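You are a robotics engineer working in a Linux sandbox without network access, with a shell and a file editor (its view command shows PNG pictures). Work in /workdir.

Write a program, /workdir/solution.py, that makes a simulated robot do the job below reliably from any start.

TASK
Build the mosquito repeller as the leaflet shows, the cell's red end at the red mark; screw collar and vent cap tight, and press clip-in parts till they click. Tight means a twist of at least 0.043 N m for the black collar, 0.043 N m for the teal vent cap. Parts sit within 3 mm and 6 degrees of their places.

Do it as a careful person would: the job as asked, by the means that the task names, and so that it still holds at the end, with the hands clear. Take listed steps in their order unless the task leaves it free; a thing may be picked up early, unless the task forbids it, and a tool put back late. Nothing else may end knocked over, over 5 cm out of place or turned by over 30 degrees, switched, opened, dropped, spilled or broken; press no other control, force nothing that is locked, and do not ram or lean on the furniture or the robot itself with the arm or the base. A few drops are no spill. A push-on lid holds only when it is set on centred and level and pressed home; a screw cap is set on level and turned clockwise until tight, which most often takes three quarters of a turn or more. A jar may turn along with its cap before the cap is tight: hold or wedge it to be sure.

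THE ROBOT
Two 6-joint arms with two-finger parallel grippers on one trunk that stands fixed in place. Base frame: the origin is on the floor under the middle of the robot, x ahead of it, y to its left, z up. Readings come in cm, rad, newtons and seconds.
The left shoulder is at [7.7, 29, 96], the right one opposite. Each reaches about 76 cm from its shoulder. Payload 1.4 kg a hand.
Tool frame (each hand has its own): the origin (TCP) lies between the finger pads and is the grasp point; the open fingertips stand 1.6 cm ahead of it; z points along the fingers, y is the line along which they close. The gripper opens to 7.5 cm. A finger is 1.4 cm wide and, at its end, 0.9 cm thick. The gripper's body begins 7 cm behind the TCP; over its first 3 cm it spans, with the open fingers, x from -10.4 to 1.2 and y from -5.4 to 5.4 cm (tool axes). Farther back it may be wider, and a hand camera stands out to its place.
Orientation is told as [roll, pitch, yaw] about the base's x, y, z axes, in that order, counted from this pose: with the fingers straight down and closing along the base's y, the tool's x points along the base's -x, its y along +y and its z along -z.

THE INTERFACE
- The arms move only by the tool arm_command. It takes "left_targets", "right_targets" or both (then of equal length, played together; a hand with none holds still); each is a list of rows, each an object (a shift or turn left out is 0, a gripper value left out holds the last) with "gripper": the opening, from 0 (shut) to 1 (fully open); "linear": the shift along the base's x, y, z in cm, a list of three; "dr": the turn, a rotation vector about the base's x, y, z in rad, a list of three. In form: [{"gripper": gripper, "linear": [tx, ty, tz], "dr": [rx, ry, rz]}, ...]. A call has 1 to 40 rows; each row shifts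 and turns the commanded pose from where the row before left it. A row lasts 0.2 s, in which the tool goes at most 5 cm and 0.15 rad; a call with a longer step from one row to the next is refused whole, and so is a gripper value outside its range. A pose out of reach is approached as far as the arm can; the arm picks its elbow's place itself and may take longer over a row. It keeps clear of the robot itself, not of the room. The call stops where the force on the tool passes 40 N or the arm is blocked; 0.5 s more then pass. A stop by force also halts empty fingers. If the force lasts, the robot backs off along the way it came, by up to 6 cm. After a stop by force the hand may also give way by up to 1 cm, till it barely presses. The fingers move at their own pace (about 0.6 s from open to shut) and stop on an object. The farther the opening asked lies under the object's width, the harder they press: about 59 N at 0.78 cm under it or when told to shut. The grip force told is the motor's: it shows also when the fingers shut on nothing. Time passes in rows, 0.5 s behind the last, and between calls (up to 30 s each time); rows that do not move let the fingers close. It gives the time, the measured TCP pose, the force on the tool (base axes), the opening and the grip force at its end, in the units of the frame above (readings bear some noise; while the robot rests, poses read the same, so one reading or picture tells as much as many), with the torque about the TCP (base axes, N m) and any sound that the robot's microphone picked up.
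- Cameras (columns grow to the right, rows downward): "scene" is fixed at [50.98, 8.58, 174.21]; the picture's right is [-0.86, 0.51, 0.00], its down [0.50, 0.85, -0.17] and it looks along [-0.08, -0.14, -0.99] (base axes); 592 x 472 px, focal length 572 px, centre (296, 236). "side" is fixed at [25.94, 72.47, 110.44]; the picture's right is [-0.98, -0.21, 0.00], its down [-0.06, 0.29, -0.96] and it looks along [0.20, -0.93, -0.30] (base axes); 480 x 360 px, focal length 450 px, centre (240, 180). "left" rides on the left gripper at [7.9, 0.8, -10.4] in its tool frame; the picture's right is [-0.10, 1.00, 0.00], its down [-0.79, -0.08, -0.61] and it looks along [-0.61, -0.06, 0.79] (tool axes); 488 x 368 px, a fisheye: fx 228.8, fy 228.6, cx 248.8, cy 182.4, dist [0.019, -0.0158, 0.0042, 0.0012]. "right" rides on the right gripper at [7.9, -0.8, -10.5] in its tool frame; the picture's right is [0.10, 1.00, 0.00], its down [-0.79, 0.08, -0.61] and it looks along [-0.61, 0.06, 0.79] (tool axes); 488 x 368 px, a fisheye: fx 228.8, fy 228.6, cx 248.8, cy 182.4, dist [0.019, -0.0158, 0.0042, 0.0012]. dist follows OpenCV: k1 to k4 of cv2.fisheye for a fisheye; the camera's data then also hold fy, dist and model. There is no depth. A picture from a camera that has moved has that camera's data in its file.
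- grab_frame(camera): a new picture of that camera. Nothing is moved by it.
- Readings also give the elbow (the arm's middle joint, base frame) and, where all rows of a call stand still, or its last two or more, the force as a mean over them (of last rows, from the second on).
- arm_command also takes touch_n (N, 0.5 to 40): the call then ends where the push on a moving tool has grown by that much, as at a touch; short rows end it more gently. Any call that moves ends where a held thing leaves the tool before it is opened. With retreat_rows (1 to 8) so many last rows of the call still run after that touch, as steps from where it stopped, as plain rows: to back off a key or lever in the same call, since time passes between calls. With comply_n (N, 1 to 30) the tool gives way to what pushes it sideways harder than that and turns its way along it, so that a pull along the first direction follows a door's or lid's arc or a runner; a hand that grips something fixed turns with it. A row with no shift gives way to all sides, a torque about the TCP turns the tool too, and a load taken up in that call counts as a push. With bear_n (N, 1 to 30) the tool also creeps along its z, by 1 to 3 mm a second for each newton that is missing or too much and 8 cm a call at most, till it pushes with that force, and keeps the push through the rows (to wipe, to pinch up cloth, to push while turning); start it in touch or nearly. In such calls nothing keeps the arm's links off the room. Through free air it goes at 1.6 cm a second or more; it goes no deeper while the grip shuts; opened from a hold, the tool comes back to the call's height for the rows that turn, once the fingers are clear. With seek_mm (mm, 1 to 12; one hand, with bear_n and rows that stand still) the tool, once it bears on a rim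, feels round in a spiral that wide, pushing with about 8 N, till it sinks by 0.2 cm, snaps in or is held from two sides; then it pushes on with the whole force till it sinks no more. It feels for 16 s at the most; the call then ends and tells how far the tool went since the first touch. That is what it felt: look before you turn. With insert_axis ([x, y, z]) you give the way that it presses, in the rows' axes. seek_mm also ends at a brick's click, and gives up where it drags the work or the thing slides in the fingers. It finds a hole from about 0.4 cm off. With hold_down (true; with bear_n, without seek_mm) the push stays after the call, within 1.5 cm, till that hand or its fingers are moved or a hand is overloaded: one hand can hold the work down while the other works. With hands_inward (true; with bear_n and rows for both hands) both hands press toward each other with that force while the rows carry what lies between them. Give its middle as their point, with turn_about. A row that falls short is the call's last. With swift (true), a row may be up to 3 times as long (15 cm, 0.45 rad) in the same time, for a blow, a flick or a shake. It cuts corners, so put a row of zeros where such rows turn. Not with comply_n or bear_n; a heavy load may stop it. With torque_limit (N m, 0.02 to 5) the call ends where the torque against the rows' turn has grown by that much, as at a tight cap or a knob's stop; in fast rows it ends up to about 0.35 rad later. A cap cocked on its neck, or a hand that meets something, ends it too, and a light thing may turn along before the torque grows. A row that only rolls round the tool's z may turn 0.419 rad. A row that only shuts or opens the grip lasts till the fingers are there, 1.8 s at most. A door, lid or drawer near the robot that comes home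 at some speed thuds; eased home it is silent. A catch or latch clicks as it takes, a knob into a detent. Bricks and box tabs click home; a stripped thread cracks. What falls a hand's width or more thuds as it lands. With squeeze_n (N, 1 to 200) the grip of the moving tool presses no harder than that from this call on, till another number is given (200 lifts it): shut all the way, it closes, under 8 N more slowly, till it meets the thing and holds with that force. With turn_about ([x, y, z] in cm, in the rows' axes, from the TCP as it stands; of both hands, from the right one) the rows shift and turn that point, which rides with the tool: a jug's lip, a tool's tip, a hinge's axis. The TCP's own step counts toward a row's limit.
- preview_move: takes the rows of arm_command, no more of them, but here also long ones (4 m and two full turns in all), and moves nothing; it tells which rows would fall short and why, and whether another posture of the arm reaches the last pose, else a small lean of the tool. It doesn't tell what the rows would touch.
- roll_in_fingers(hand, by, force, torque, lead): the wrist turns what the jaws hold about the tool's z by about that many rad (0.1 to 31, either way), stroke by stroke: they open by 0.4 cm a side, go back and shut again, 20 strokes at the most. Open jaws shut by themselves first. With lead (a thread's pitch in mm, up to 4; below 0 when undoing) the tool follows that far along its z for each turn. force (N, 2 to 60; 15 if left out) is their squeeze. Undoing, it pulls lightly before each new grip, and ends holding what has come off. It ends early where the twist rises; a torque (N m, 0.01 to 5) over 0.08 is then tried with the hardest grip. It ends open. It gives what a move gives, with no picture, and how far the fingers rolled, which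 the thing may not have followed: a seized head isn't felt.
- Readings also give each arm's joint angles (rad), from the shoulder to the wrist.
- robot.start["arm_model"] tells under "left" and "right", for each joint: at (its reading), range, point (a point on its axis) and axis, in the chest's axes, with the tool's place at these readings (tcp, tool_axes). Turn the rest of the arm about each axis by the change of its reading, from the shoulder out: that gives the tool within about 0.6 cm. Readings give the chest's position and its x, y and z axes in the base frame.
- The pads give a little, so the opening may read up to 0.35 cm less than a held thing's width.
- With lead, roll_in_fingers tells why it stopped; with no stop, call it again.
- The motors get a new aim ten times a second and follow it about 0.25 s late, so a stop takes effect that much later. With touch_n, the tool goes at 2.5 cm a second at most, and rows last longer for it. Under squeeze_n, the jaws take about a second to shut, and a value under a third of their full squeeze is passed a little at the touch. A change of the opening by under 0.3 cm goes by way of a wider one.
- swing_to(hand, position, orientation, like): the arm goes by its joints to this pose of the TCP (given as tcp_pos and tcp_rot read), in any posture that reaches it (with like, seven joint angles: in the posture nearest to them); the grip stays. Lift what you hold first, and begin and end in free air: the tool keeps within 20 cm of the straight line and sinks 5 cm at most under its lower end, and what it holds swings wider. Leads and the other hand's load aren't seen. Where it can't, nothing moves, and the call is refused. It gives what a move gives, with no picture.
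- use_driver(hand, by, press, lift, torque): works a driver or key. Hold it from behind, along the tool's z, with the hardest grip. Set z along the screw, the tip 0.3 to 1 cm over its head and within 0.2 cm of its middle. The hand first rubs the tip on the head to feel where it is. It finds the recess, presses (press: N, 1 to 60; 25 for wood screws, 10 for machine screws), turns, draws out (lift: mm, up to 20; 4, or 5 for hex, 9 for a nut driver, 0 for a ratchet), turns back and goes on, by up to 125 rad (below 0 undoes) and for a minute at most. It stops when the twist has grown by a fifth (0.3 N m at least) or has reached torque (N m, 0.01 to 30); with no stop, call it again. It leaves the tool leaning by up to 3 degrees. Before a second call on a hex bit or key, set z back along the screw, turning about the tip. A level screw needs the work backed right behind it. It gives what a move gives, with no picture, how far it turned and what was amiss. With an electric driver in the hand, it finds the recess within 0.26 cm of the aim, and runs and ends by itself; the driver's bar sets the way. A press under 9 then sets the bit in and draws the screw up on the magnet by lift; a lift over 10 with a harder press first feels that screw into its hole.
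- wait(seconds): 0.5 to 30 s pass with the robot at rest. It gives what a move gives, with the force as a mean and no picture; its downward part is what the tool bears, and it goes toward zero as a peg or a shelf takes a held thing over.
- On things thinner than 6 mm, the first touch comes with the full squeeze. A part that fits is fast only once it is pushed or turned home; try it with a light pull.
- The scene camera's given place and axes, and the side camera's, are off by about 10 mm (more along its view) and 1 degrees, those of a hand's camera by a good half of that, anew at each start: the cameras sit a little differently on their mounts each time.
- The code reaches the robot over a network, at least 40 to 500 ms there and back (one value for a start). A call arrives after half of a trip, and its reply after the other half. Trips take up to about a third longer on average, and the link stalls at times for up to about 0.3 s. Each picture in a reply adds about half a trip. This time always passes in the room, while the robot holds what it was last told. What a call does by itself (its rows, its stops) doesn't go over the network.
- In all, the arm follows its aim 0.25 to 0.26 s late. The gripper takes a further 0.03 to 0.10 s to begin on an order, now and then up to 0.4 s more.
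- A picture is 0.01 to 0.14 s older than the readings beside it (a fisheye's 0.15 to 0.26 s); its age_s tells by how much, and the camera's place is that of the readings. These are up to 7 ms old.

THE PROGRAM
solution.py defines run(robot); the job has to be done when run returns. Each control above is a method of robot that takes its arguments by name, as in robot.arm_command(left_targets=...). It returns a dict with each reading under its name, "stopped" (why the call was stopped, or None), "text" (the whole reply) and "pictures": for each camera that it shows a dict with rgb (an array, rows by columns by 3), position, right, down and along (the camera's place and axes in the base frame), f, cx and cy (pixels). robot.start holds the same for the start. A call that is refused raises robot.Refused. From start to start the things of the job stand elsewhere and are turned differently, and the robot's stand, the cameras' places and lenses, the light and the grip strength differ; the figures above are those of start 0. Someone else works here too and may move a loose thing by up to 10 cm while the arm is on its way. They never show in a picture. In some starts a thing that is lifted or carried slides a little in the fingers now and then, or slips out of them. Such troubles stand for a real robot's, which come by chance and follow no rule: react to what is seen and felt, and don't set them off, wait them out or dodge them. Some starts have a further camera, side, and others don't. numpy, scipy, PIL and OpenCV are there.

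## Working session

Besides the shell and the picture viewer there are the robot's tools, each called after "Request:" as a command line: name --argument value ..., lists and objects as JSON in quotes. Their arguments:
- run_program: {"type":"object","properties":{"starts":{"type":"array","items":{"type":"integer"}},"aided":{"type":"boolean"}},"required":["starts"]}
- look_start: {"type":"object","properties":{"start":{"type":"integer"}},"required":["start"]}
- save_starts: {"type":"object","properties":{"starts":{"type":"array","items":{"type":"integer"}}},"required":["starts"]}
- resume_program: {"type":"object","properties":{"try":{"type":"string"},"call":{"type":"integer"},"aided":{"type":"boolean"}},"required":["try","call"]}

Start 0 reads:
clock: 0.0
left_tcp_pos: [30.1, 14.1, 97.3]
left_tcp_rot: [-0.01, -0.002, -0.014]
left_ft_force: [-0.8, 0.4, 0.6]
left_ft_torque: [0.0, -0.05, 0.03]
left_gripper_width: 7.51
left_grasp_force: 0.1
left_joint angles: [0.506, 0.202, 0.0, 1.63, 1.304, 1.562, 0.492]
left_elbow: [12.59, 26.49, 121.89]
right_tcp_pos: [27.25, -45.5, 97.03]
right_tcp_rot: [-0.005, 0.005, -0.009]
right_ft_force: [1.1, 0.0, 0.1]
right_ft_torque: [0.01, -0.03, 0.0]
right_gripper_width: 7.47
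right_grasp_force: 0.0
right_joint angles: [-0.539, 0.108, 0.0, 1.751, 1.286, 1.578, -0.531]
right_elbow: [10.25, -32.59, 122.13]
chest position: [0.01, -0.01, 96.02]
chest axes: [[1.0, -0.0002, 0.0], [0.0002, 1.0, 0.0], [0.0, 0.0, 1.0]]
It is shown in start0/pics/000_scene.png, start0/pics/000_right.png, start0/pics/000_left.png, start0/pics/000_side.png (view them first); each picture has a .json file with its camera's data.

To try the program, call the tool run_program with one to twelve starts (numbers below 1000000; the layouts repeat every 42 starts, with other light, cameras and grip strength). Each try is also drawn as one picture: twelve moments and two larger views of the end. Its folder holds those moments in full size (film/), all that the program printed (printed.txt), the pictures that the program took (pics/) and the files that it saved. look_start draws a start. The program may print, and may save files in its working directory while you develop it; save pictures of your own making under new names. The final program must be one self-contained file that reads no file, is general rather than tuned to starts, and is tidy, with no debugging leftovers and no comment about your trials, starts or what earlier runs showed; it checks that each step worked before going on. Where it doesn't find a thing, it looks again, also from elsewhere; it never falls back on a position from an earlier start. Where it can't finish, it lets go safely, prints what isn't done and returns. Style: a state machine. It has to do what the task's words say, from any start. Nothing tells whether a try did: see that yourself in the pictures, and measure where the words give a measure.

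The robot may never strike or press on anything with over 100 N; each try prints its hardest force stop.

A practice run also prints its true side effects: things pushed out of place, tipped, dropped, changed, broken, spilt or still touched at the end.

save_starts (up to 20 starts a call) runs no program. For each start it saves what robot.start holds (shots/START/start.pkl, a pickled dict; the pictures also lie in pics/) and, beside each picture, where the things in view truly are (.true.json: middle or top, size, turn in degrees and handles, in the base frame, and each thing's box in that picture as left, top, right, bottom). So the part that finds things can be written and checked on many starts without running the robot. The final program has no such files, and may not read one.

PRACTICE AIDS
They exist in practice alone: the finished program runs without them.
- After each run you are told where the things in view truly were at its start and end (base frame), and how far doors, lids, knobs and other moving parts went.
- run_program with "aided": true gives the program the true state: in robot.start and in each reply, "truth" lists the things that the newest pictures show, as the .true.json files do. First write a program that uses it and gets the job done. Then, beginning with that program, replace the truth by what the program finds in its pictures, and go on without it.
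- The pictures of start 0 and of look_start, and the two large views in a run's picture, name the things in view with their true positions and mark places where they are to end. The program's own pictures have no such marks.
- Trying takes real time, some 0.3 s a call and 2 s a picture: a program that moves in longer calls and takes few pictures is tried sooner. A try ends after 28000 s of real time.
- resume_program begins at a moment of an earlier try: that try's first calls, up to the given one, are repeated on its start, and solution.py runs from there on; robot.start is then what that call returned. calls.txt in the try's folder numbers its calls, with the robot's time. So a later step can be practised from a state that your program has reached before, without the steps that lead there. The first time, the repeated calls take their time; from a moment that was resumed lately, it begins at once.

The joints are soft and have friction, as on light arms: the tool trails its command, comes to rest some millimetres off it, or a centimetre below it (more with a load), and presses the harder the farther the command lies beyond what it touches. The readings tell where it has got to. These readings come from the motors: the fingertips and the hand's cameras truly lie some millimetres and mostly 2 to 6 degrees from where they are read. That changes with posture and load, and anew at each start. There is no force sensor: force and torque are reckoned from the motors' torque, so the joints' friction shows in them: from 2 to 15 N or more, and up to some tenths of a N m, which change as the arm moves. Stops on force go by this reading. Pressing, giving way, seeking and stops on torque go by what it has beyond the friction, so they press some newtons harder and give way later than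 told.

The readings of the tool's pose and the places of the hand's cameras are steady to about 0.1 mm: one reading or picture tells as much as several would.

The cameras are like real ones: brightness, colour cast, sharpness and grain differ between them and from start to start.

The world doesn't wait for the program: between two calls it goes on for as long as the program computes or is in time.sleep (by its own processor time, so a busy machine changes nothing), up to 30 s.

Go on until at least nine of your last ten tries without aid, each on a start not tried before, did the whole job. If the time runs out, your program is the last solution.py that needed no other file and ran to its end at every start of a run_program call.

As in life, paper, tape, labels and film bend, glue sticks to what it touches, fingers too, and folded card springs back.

```bash
cd /workdir; ls -laR . | head -50; cat start0/pics/*.json; nproc; python3 -V
```

```text
.:
total 16
drwxr-xr-x  4 agent agent 4096 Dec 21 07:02 .
drwxr-xr-x 22 root  root  4096 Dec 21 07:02 ..
drwxr-xr-x  2 agent agent 4096 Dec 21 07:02 pics
drwxr-xr-x  3 agent agent 4096 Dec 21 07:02 start0

./pics:
total 8
drwxr-xr-x 2 agent agent 4096 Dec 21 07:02 .
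drwxr-xr-x 4 agent agent 4096 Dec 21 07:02 ..

./start0:
total 12
drwxr-xr-x 3 agent agent 4096 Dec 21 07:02 .
drwxr-xr-x 4 agent agent 4096 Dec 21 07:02 ..
drwxr-xr-x 2 agent agent 4096 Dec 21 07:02 pics

./start0/pics:
total 1196
drwxr-xr-x 2 agent agent   4096 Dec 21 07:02 .
drwxr-xr-x 3 agent agent   4096 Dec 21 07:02 ..
-rw-r--r-- 1 agent agent    272 Jan  1  1970 000_left.json
-rw-r--r-- 1 agent agent 249359 Jan  1  1970 000_left.png
-rw-r--r-- 1 agent agent    270 Jan  1  1970 000_right.json
-rw-r--r-- 1 agent agent 238137 Jan  1  1970 000_right.png
-rw-r--r-- 1 agent agent    195 Jan  1  1970 000_scene.json
-rw-r--r-- 1 agent agent 433445 Jan  1  1970 000_scene.png
-rw-r--r-- 1 agent agent    196 Jan  1  1970 000_side.json
-rw-r--r-- 1 agent agent 272021 Jan  1  1970 000_side.png
{"position": [22.11, 15.06, 107.83], "right": [0.1103, 0.9939, -0.0091], "down": [0.786, -0.0816, 0.6128], "along": [0.6083, -0.0748, -0.7902], "f": 228.8, "cx": 248.8, "cy": 182.4, "fy": 228.6, "dist": [0.019, -0.0158, 0.0042, 0.0012], "model": "fisheye", "age_s": 0.187}{"position": [19.36, -46.23, 107.6], "right": [-0.0892, 0.9961, -0.0023], "down": [0.792, 0.0723, 0.6062], "along": [0.604, 0.0522, -0.7952], "f": 228.8, "cx": 248.8, "cy": 182.4, "fy": 228.6, "dist": [0.019, -0.0158, 0.0042, 0.0012], "model": "fisheye", "age_s": 0.228}{"position": [50.98, 8.58, 174.21], "right": [-0.8616, 0.5075, 0.0], "down": [0.5006, 0.8498, -0.1651], "along": [-0.0838, -0.1422, -0.9863], "f": 572.2, "cx": 296.0, "cy": 236.0, "age_s": 0.052}{"position": [25.94, 72.47, 110.44], "right": [-0.9773, -0.2119, 0.0], "down": [-0.0627, 0.2892, -0.9552], "along": [0.2024, -0.9335, -0.2959], "f": 450.3, "cx": 240.0, "cy": 180.0, "age_s": 0.03}2
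Python 3.13.15
```

View /workdir/start0/pics/000_scene.png

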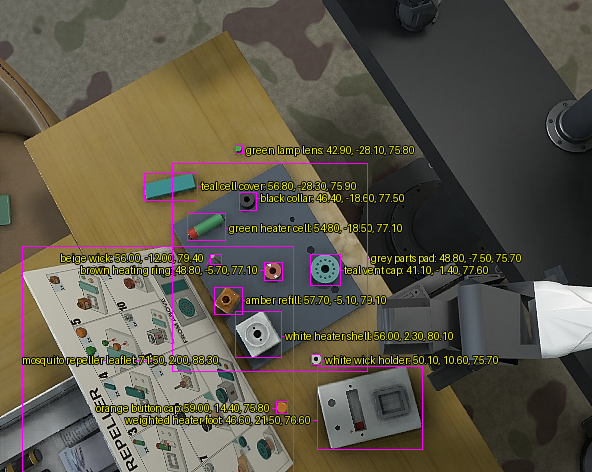

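View /workdir/start0/pics/000_right.png

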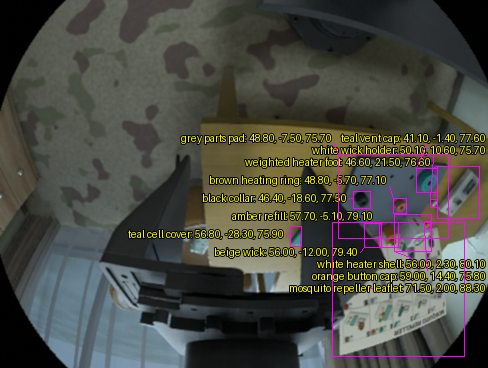

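View /workdir/start0/pics/000_left.png

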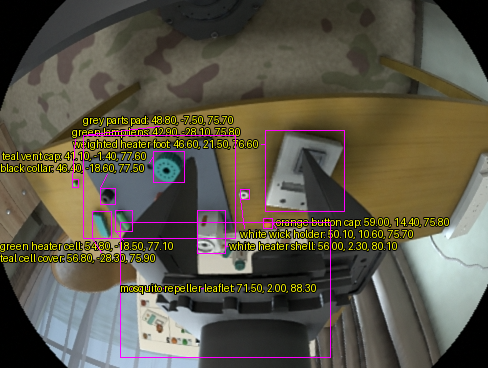

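View /workdir/start0/pics/000_side.png

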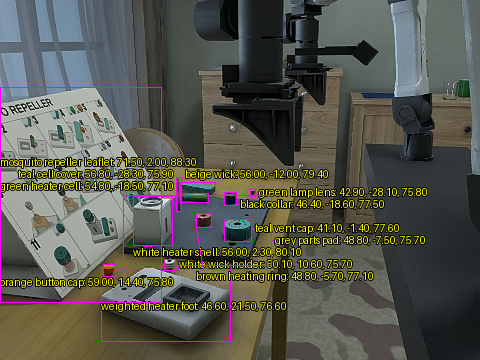

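Request:
save_starts --starts '[0,1,2,3,4,5,6,7,8,9,10,11,12,13,14,15,16,17,18,19]'

```text
shots/0: start.pkl, pics/000_scene.true.json, pics/000_right.true.json, pics/000_left.true.json, pics/000_side.true.json
shots/1: start.pkl, pics/000_scene.true.json, pics/000_right.true.json, pics/000_left.true.json, pics/000_side.true.json
shots/2: start.pkl, pics/000_scene.true.json, pics/000_right.true.json, pics/000_left.true.json, pics/000_side.true.json
shots/3: start.pkl, pics/000_scene.true.json, pics/000_right.true.json, pics/000_left.true.json, pics/000_side.true.json
shots/4: start.pkl, pics/000_scene.true.json, pics/000_right.true.json, pics/000_left.true.json, pics/000_side.true.json
shots/5: start.pkl, pics/000_scene.true.json, pics/000_right.true.json, pics/000_left.true.json, pics/000_side.true.json
shots/6: start.pkl, pics/000_scene.true.json, pics/000_right.true.json, pics/000_left.true.json, pics/000_side.true.json
shots/7: start.pkl, pics/000_scene.true.json, pics/000_right.true.json, pics/000_left.true.json, pics/000_side.true.json
shots/8: start.pkl, pics/000_scene.true.json, pics/000_right.true.json, pics/000_left.true.json, pics/000_side.true.json
shots/9: start.pkl, pics/000_scene.true.json, pics/000_right.true.json, pics/000_left.true.json, pics/000_side.true.json
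shots/10: start.pkl, pics/000_scene.true.json, pics/000_right.true.json, pics/000_left.true.json, pics/000_side.true.json
shots/11: start.pkl, pics/000_scene.true.json, pics/000_right.true.json, pics/000_left.true.json, pics/000_side.true.json
shots/12: start.pkl, pics/000_scene.true.json, pics/000_right.true.json, pics/000_left.true.json, pics/000_side.true.json
shots/13: start.pkl, pics/000_scene.true.json, pics/000_right.true.json, pics/000_left.true.json, pics/000_side.true.json
shots/14: start.pkl, pics/000_scene.true.json, pics/000_right.true.json, pics/000_left.true.json, pics/000_side.true.json
shots/15: start.pkl, pics/000_scene.true.json, pics/000_right.true.json, pics/000_left.true.json, pics/000_side.true.json
shots/16: start.pkl, pics/000_scene.true.json, pics/000_right.true.json, pics/000_left.true.json, pics/000_side.true.json
shots/17: start.pkl, pics/000_scene.true.json, pics/000_right.true.json, pics/000_left.true.json, pics/000_side.true.json
shots/18: start.pkl, pics/000_scene.true.json, pics/000_right.true.json, pics/000_left.true.json, pics/000_side.true.json
shots/19: start.pkl, pics/000_scene.true.json, pics/000_right.true.json, pics/000_left.true.json, pics/000_side.true.json
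```

```bash
cd /workdir; ls shots/0 shots/0/pics; cat shots/0/pics/000_scene.true.json; python3 -c "
import pickle
s=pickle.load(open('shots/0/start.pkl','rb'))
for k,v in s.items():
    if k=='pictures':
        for c,p in v.items(): print(c,{a:(b if a!='rgb' else b.shape) for a,b in p.items()})
    else: print(k,v)
"; pip list 2>/dev/null
```

```text
shots/0:
pics
start.pkl

shots/0/pics:
000_left.json
000_left.png
000_left.true.json
000_right.json
000_right.png
000_right.true.json
000_scene.json
000_scene.png
000_scene.true.json
000_side.json
000_side.png
000_side.true.json
{"time_s": 0.0, "things": [{"name": "weighted heater foot", "centre": [46.6, 21.5, 76.6], "size": [15.2, 10.0, 3.2], "yaw": -18.0, "tilt": 0, "foot_top_z": [75.0, 78.2], "box": [317, 366, 422, 449]}, {"name": "green heater cell", "centre": [54.8, -18.5, 77.1], "size": [1.8, 1.8, 6.5], "yaw": -90.0, "tilt": 90, "foot_top_z": [76.2, 78.0], "box": [187, 213, 225, 240]}, {"name": "amber refill", "centre": [57.7, -5.1, 79.1], "size": [3.6, 3.0, 5.4], "yaw": 25.0, "tilt": 0, "foot_top_z": [76.4, 81.8], "box": [214, 287, 242, 314]}, {"name": "beige wick", "centre": [56.0, -12.0, 79.4], "size": [0.7, 0.7, 8.5], "yaw": -90.0, "tilt": 0, "foot_top_z": [75.2, 83.7], "box": [210, 254, 221, 264]}, {"name": "teal cell cover", "centre": [56.8, -28.3, 75.9], "size": [2.7, 8.8, 1.9], "yaw": -107.0, "tilt": 0, "foot_top_z": [75.0, 76.9], "box": [144, 173, 197, 200]}, {"name": "white wick holder", "centre": [50.1, 10.6, 75.7], "size": [1.7, 1.6, 1.4], "yaw": 132.0, "tilt": 0, "foot_top_z": [75.0, 76.4], "box": [311, 354, 321, 364]}, {"name": "black collar", "centre": [46.4, -18.6, 77.5], "size": [2.7, 2.6, 2.2], "yaw": 67.0, "tilt": 0, "foot_top_z": [76.4, 78.6], "box": [239, 192, 256, 210]}, {"name": "white heater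 shell", "centre": [56.0, 2.3, 80.1], "size": [5.6, 5.0, 7.4], "yaw": -90.0, "tilt": 0, "foot_top_z": [76.4, 83.8], "box": [235, 311, 281, 357]}, {"name": "brown heating ring", "centre": [48.8, -5.7, 77.1], "size": [2.9, 2.8, 2.2], "yaw": -90.0, "tilt": 0, "foot_top_z": [76.0, 78.2], "box": [264, 262, 282, 280]}, {"name": "teal vent cap", "centre": [41.1, -1.4, 77.6], "size": [5.0, 4.8, 2.4], "yaw": 28.0, "tilt": 0, "foot_top_z": [76.4, 78.8], "box": [310, 254, 340, 285]}, {"name": "orange button cap", "centre": [59.0, 14.4, 75.8], "size": [1.8, 1.8, 1.6], "yaw": 92.0, "tilt": 0, "foot_top_z": [75.0, 76.6], "box": [276, 401, 287, 413]}, {"name": "green lamp lens", "centre": [42.9, -28.1, 75.8], "size": [1.3, 1.3, 1.6], "yaw": -176.0, "tilt": 0, "foot_top_z": [75.0, 76.6], "box": [235, 145, 242, 153]}, {"name": "grey parts pad", "centre": [48.8, -7.5, 75.7], "size": [29.0, 22.4, 1.4], "yaw": -90.0, "tilt": 0, "foot_top_z": [75.0, 76.4], "box": [172, 163, 367, 371]}, {"name": "mosquito repeller leaflet", "centre": [71.5, 2.0, 88.3], "size": [42.0, 19.3, 26.5], "yaw": -90.0, "tilt": 0, "foot_top_z": [75.0, 101.5], "box": [22, 246, 293, 472]}]}stopped None
text clock: 0.0
left_tcp_pos: [30.1, 14.1, 97.3]
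left_tcp_rot: [-0.01, -0.002, -0.014]
left_ft_force: [-0.8, 0.4, 0.6]
left_ft_torque: [0.0, -0.05, 0.03]
left_gripper_width: 7.51
left_grasp_force: 0.1
left_joint angles: [0.506, 0.202, 0.0, 1.63, 1.304, 1.562, 0.492]
left_elbow: [12.59, 26.49, 121.89]
right_tcp_pos: [27.25, -45.5, 97.03]
right_tcp_rot: [-0.005, 0.005, -0.009]
right_ft_force: [1.1, 0.0, 0.1]
right_ft_torque: [0.01, -0.03, 0.0]
right_gripper_width: 7.47
right_grasp_force: 0.0
right_joint angles: [-0.539, 0.108, 0.0, 1.751, 1.286, 1.578, -0.531]
right_elbow: [10.25, -32.59, 122.13]
chest position: [0.01, -0.01, 96.02]
chest axes: [[1.0, -0.0002, 0.0], [0.0002, 1.0, 0.0], [0.0, 0.0, 1.0]]
clock 0.0
left_tcp_pos [30.1, 14.1, 97.3]
left_tcp_rot [-0.01, -0.002, -0.014]
left_ft_force [-0.8, 0.4, 0.6]
left_ft_torque [0.0, -0.05, 0.03]
left_gripper_width 7.51
left_grasp_force 0.1
left_joint angles [0.506, 0.202, 0.0, 1.63, 1.304, 1.562, 0.492]
left_elbow [12.59, 26.49, 121.89]
right_tcp_pos [27.25, -45.5, 97.03]
right_tcp_rot [-0.005, 0.005, -0.009]
right_ft_force [1.1, 0.0, 0.1]
right_ft_torque [0.01, -0.03, 0.0]
right_gripper_width 7.47
right_grasp_force 0.0
right_joint angles [-0.539, 0.108, 0.0, 1.751, 1.286, 1.578, -0.531]
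right_elbow [10.25, -32.59, 122.13]
chest position [0.01, -0.01, 96.02]
chest axes [[1.0, -0.0002, 0.0], [0.0002, 1.0, 0.0], [0.0, 0.0, 1.0]]
scene {'position': array([ 50.98,   8.58, 174.21]), 'right': array([-0.8616,  0.5075,  0.    ]), 'down': array([ 0.5006,  0.8498, -0.1651]), 'along': array([-0.0838, -0.1422, -0.9863]), 'f': 572.2, 'cx': 296.0, 'cy': 236.0, 'age_s': 0.052, 'rgb': (472, 592, 3)}
right {'position': array([ 19.36, -46.23, 107.6 ]), 'right': array([-0.0892,  0.9961, -0.0023]), 'down': array([0.792 , 0.0723, 0.6062]), 'along': array([ 0.604 ,  0.0522, -0.7952]), 'f': 228.8, 'cx': 248.8, 'cy': 182.4, 'fy': 228.6, 'dist': array([ 0.019 , -0.0158,  0.0042,  0.0012]), 'model': 'fisheye', 'age_s': 0.228, 'rgb': (368, 488, 3)}
left {'position': array([ 22.11,  15.06, 107.83]), 'right': array([ 0.1103,  0.9939, -0.0091]), 'down': array([ 0.786 , -0.0816,  0.6128]), 'along': array([ 0.6083, -0.0748, -0.7902]), 'f': 228.8, 'cx': 248.8, 'cy': 182.4, 'fy': 228.6, 'dist': array([ 0.019 , -0.0158,  0.0042,  0.0012]), 'model': 'fisheye', 'age_s': 0.187, 'rgb': (368, 488, 3)}
side {'position': array([ 25.94,  72.47, 110.44]), 'right': array([-0.9773, -0.2119,  0.    ]), 'down': array([-0.0627,  0.2892, -0.9552]), 'along': array([ 0.2024, -0.9335, -0.2959]), 'f': 450.3, 'cx': 240.0, 'cy': 180.0, 'age_s': 0.03, 'rgb': (360, 480, 3)}
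arm_model {'left': {'at': [0.50545, 0.20159, 0.0, 1.62979, 1.30394, 1.5619, 0.49236], 'range': [[-2.58309, 3.01942], [-1.53589, 2.05949], [0.0, 0.0], [0.03491, 3.05433], [-1.53589, 1.53589], [0.03491, 3.10669], [-2.05949, 2.05949]], 'point': [[6.0, 30.0, -4.09], [7.75, 29.03, 0.0], [7.75, 29.03, 0.0], [12.38, 26.47, 25.86], [34.44, 14.26, 25.35], [37.94, 12.33, 17.97], [34.49, 14.2, 14.42]], 'axis': [[0.0, 0.0, -1.0], [0.4841, 0.875, 0.0], [0.0, 0.0, 0.0], [0.4841, 0.875, 0.0], [0.4841, 0.875, 0.0], [0.875, -0.4841, 0.0063], [-0.0011, 0.0109, 0.9999]], 'slides': [False, False, False, False, False, False, False], 'tcp': [30.1, 14.12, 1.31], 'tool_axes': [[-0.9999, 0.0131, -0.0013], [0.0131, 0.9999, -0.0108], [0.0011, -0.0109, -0.9999]]}, 'right': {'at': [-0.54, 0.10804, 0.0, 1.75039, 1.28561, 1.57795, -0.5311], 'range': [[-2.58309, 3.01942], [-1.53589, 2.05949], [0.0, 0.0], [0.03491, 3.05433], [-1.53589, 1.53589], [0.03491, 3.10669], [-2.05949, 2.05949]], 'point': [[6.0, -30.0, -4.09], [7.72, -31.03, 0.0], [7.72, -31.03, 0.0], [10.16, -32.49, 26.25], [31.77, -45.44, 25.05], [35.14, -47.47, 17.64], [31.73, -45.45, 14.12]], 'axis': [[0.0, 0.0, 1.0], [0.5141, 0.8577, 0.0], [0.0, 0.0, 0.0], [0.5141, 0.8577, 0.0], [0.5141, 0.8577, 0.0], [-0.8577, 0.5141, 0.0024], [-0.0058, -0.005, -1.0]], 'slides': [False, False, False, False, False, False, False], 'tcp': [27.26, -45.48, 1.04], 'tool_axes': [[-0.9999, 0.0088, 0.0057], [0.0088, 1.0, -0.005], [-0.0058, -0.005, -1.0]]}}
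```

Request:
save_starts --starts '[20,21,22,23,24,25,26,27,28,29,30,31,32,33,34,35,36,37,38,39]'

```text
shots/20: start.pkl, pics/000_scene.true.json, pics/000_right.true.json, pics/000_left.true.json, pics/000_side.true.json
shots/21: start.pkl, pics/000_scene.true.json, pics/000_right.true.json, pics/000_left.true.json, pics/000_side.true.json
shots/22: start.pkl, pics/000_scene.true.json, pics/000_right.true.json, pics/000_left.true.json, pics/000_side.true.json
shots/23: start.pkl, pics/000_scene.true.json, pics/000_right.true.json, pics/000_left.true.json, pics/000_side.true.json
shots/24: start.pkl, pics/000_scene.true.json, pics/000_right.true.json, pics/000_left.true.json, pics/000_side.true.json
shots/25: start.pkl, pics/000_scene.true.json, pics/000_right.true.json, pics/000_left.true.json, pics/000_side.true.json
shots/26: start.pkl, pics/000_scene.true.json, pics/000_right.true.json, pics/000_left.true.json, pics/000_side.true.json
shots/27: start.pkl, pics/000_scene.true.json, pics/000_right.true.json, pics/000_left.true.json, pics/000_side.true.json
shots/28: start.pkl, pics/000_scene.true.json, pics/000_right.true.json, pics/000_left.true.json, pics/000_side.true.json
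shots/29: start.pkl, pics/000_scene.true.json, pics/000_right.true.json, pics/000_left.true.json, pics/000_side.true.json
shots/30: start.pkl, pics/000_scene.true.json, pics/000_right.true.json, pics/000_left.true.json, pics/000_side.true.json
shots/31: start.pkl, pics/000_scene.true.json, pics/000_right.true.json, pics/000_left.true.json, pics/000_side.true.json
shots/32: start.pkl, pics/000_scene.true.json, pics/000_right.true.json, pics/000_left.true.json, pics/000_side.true.json
shots/33: start.pkl, pics/000_scene.true.json, pics/000_right.true.json, pics/000_left.true.json, pics/000_side.true.json
shots/34: start.pkl, pics/000_scene.true.json, pics/000_right.true.json, pics/000_left.true.json, pics/000_side.true.json
shots/35: start.pkl, pics/000_scene.true.json, pics/000_right.true.json, pics/000_left.true.json, pics/000_side.true.json
shots/36: start.pkl, pics/000_scene.true.json, pics/000_right.true.json, pics/000_left.true.json, pics/000_side.true.json
shots/37: start.pkl, pics/000_scene.true.json, pics/000_right.true.json, pics/000_left.true.json, pics/000_side.true.json
shots/38: start.pkl, pics/000_scene.true.json, pics/000_right.true.json, pics/000_left.true.json, pics/000_side.true.json
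shots/39: start.pkl, pics/000_scene.true.json, pics/000_right.true.json, pics/000_left.true.json, pics/000_side.true.json
```

```bash
cd /workdir; mkdir -p v; cat > mont.py <<'E'
import sys
from PIL import Image
def mont(files,out,cols,scale=1,crop=None):
    ims=[Image.open(f).convert('RGB') for f in files]
    if crop: ims=[i.crop(crop) for i in ims]
    ims=[i.resize((int(i.width*scale),int(i.height*scale)),Image.LANCZOS) for i in ims]
    w=max(i.width for i in ims);h=max(i.height for i in ims)
    rows=(len(ims)+cols-1)//cols
    M=Image.new('RGB',(w*cols,h*rows))
    for k,i in enumerate(ims): M.paste(i,((k%cols)*w,(k//cols)*h))
    M.save(out)
if __name__=='__main__':
    mont(sys.argv[4:],sys.argv[1],int(sys.argv[2]),float(sys.argv[3]))
E
python3 mont.py v/a.png 1 2.5 shots/0/pics/000_scene.png
python3 mont.py v/b.png 3 1 shots/{1,2,3,4,5,6}/pics/000_scene.png
python3 mont.py v/c.png 1 3 shots/0/pics/000_side.png
python3 -c "
import cv2,scipy,numpy;print(cv2.__version__,scipy.__version__,numpy.__version__)"; python3 -c "import matplotlib" ; python3 -c "import torch"; python3 -c "import sklearn"; which gcc g++ cc; free -g
```

```text
4.12.0 1.16.1 2.3.5
               total        used        free      shared  buff/cache   available
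Mem:               3           0           3           0           0           3
Swap:              0           0           0Traceback (most recent call last):
  File "<string>", line 1, in <module>
    import matplotlib
ModuleNotFoundError: No module named 'matplotlib'
Traceback (most recent call last):
  File "<string>", line 1, in <module>
    import torch
ModuleNotFoundError: No module named 'torch'
Traceback (most recent call last):
  File "<string>", line 1, in <module>
    import sklearn
ModuleNotFoundError: No module named 'sklearn'
which: no gcc in (/usr/local/sbin:/usr/local/bin:/usr/sbin:/usr/bin:/sbin:/bin)
which: no g++ in (/usr/local/sbin:/usr/local/bin:/usr/sbin:/usr/bin:/sbin:/bin)
which: no cc in (/usr/local/sbin:/usr/local/bin:/usr/sbin:/usr/bin:/sbin:/bin)
```

View /workdir/v/a.png

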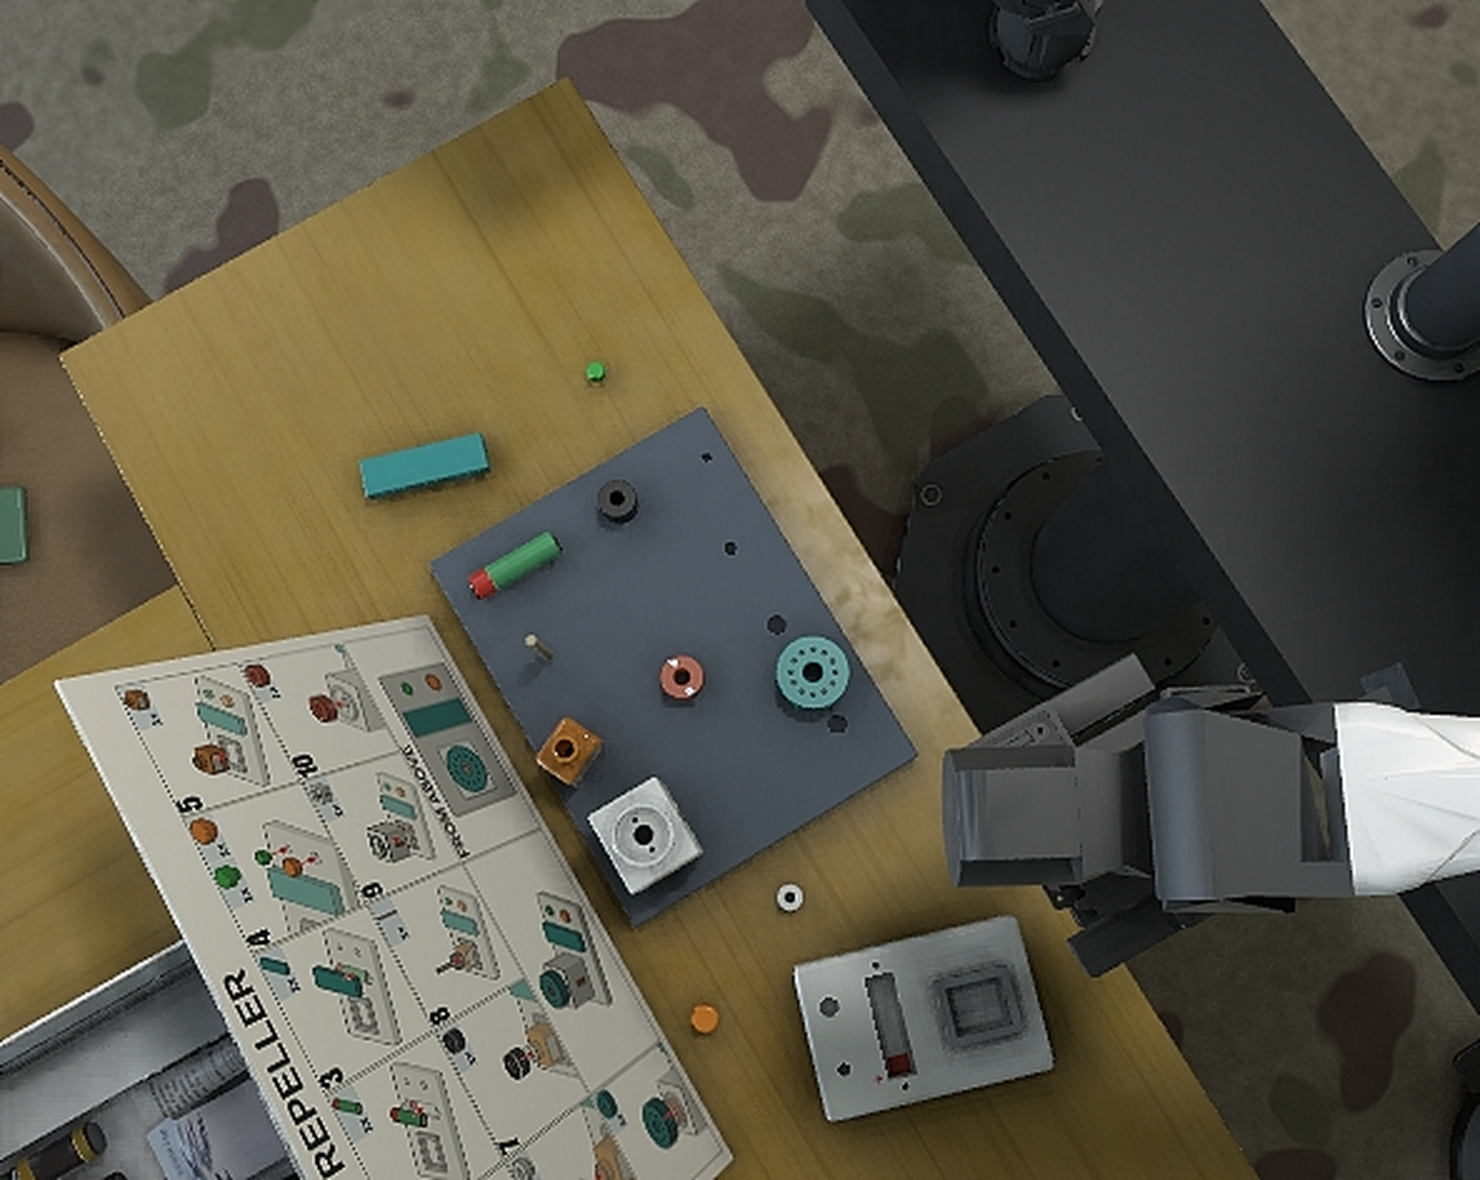

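View /workdir/v/b.png

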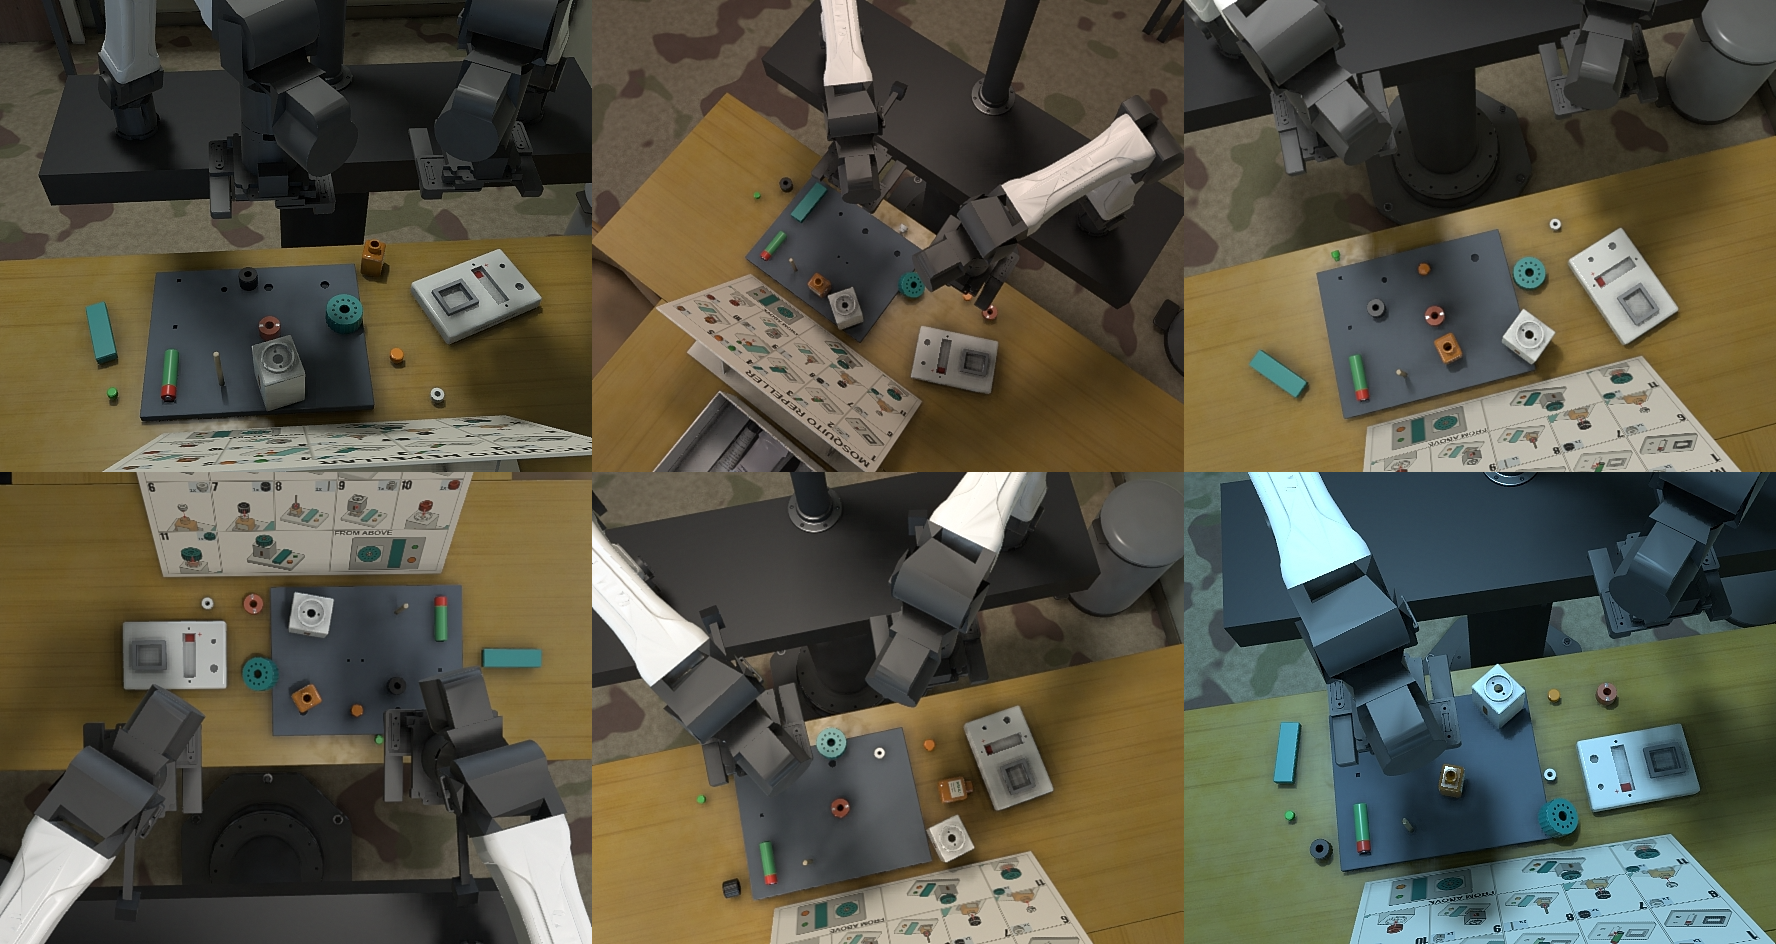

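View /workdir/v/c.png

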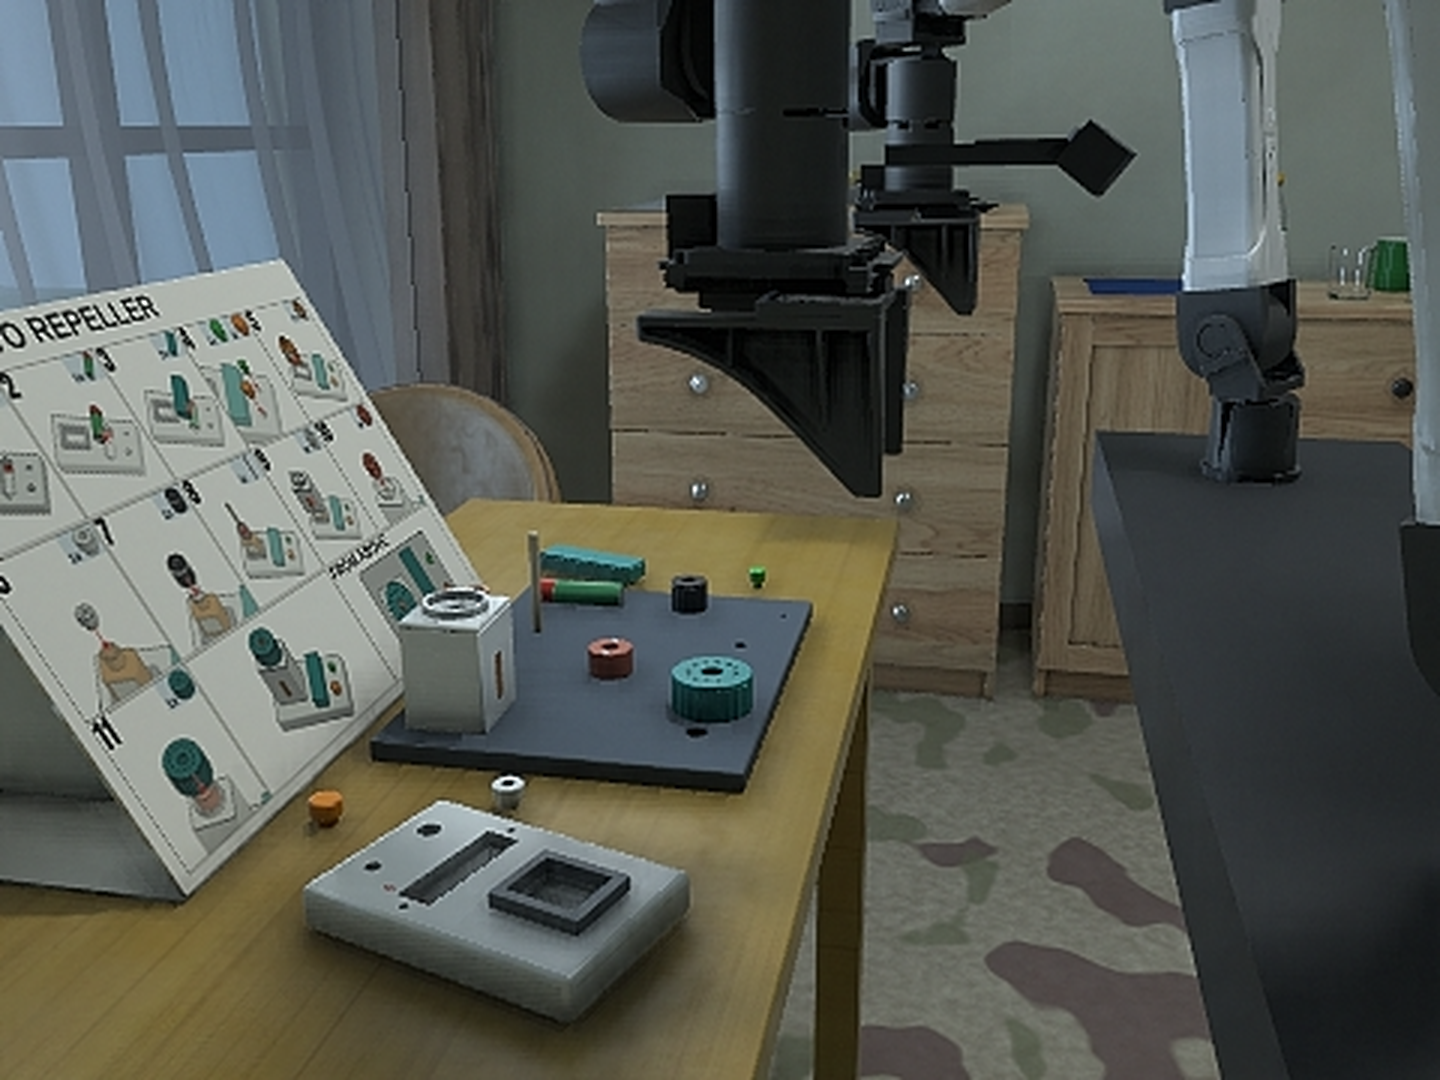

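Request:
save_starts --starts '[40,41,42,43,44,45,46,47]'

```text
shots/40: start.pkl, pics/000_scene.true.json, pics/000_right.true.json, pics/000_left.true.json, pics/000_side.true.json
shots/41: start.pkl, pics/000_scene.true.json, pics/000_right.true.json, pics/000_left.true.json, pics/000_side.true.json
shots/42: start.pkl, pics/000_scene.true.json, pics/000_right.true.json, pics/000_left.true.json, pics/000_side.true.json
shots/43: start.pkl, pics/000_scene.true.json, pics/000_right.true.json, pics/000_left.true.json, pics/000_side.true.json
shots/44: start.pkl, pics/000_scene.true.json, pics/000_right.true.json, pics/000_left.true.json, pics/000_side.true.json
shots/45: start.pkl, pics/000_scene.true.json, pics/000_right.true.json, pics/000_left.true.json, pics/000_side.true.json
shots/46: start.pkl, pics/000_scene.true.json, pics/000_right.true.json, pics/000_left.true.json, pics/000_side.true.json
shots/47: start.pkl, pics/000_scene.true.json, pics/000_right.true.json, pics/000_left.true.json, pics/000_side.true.json
```

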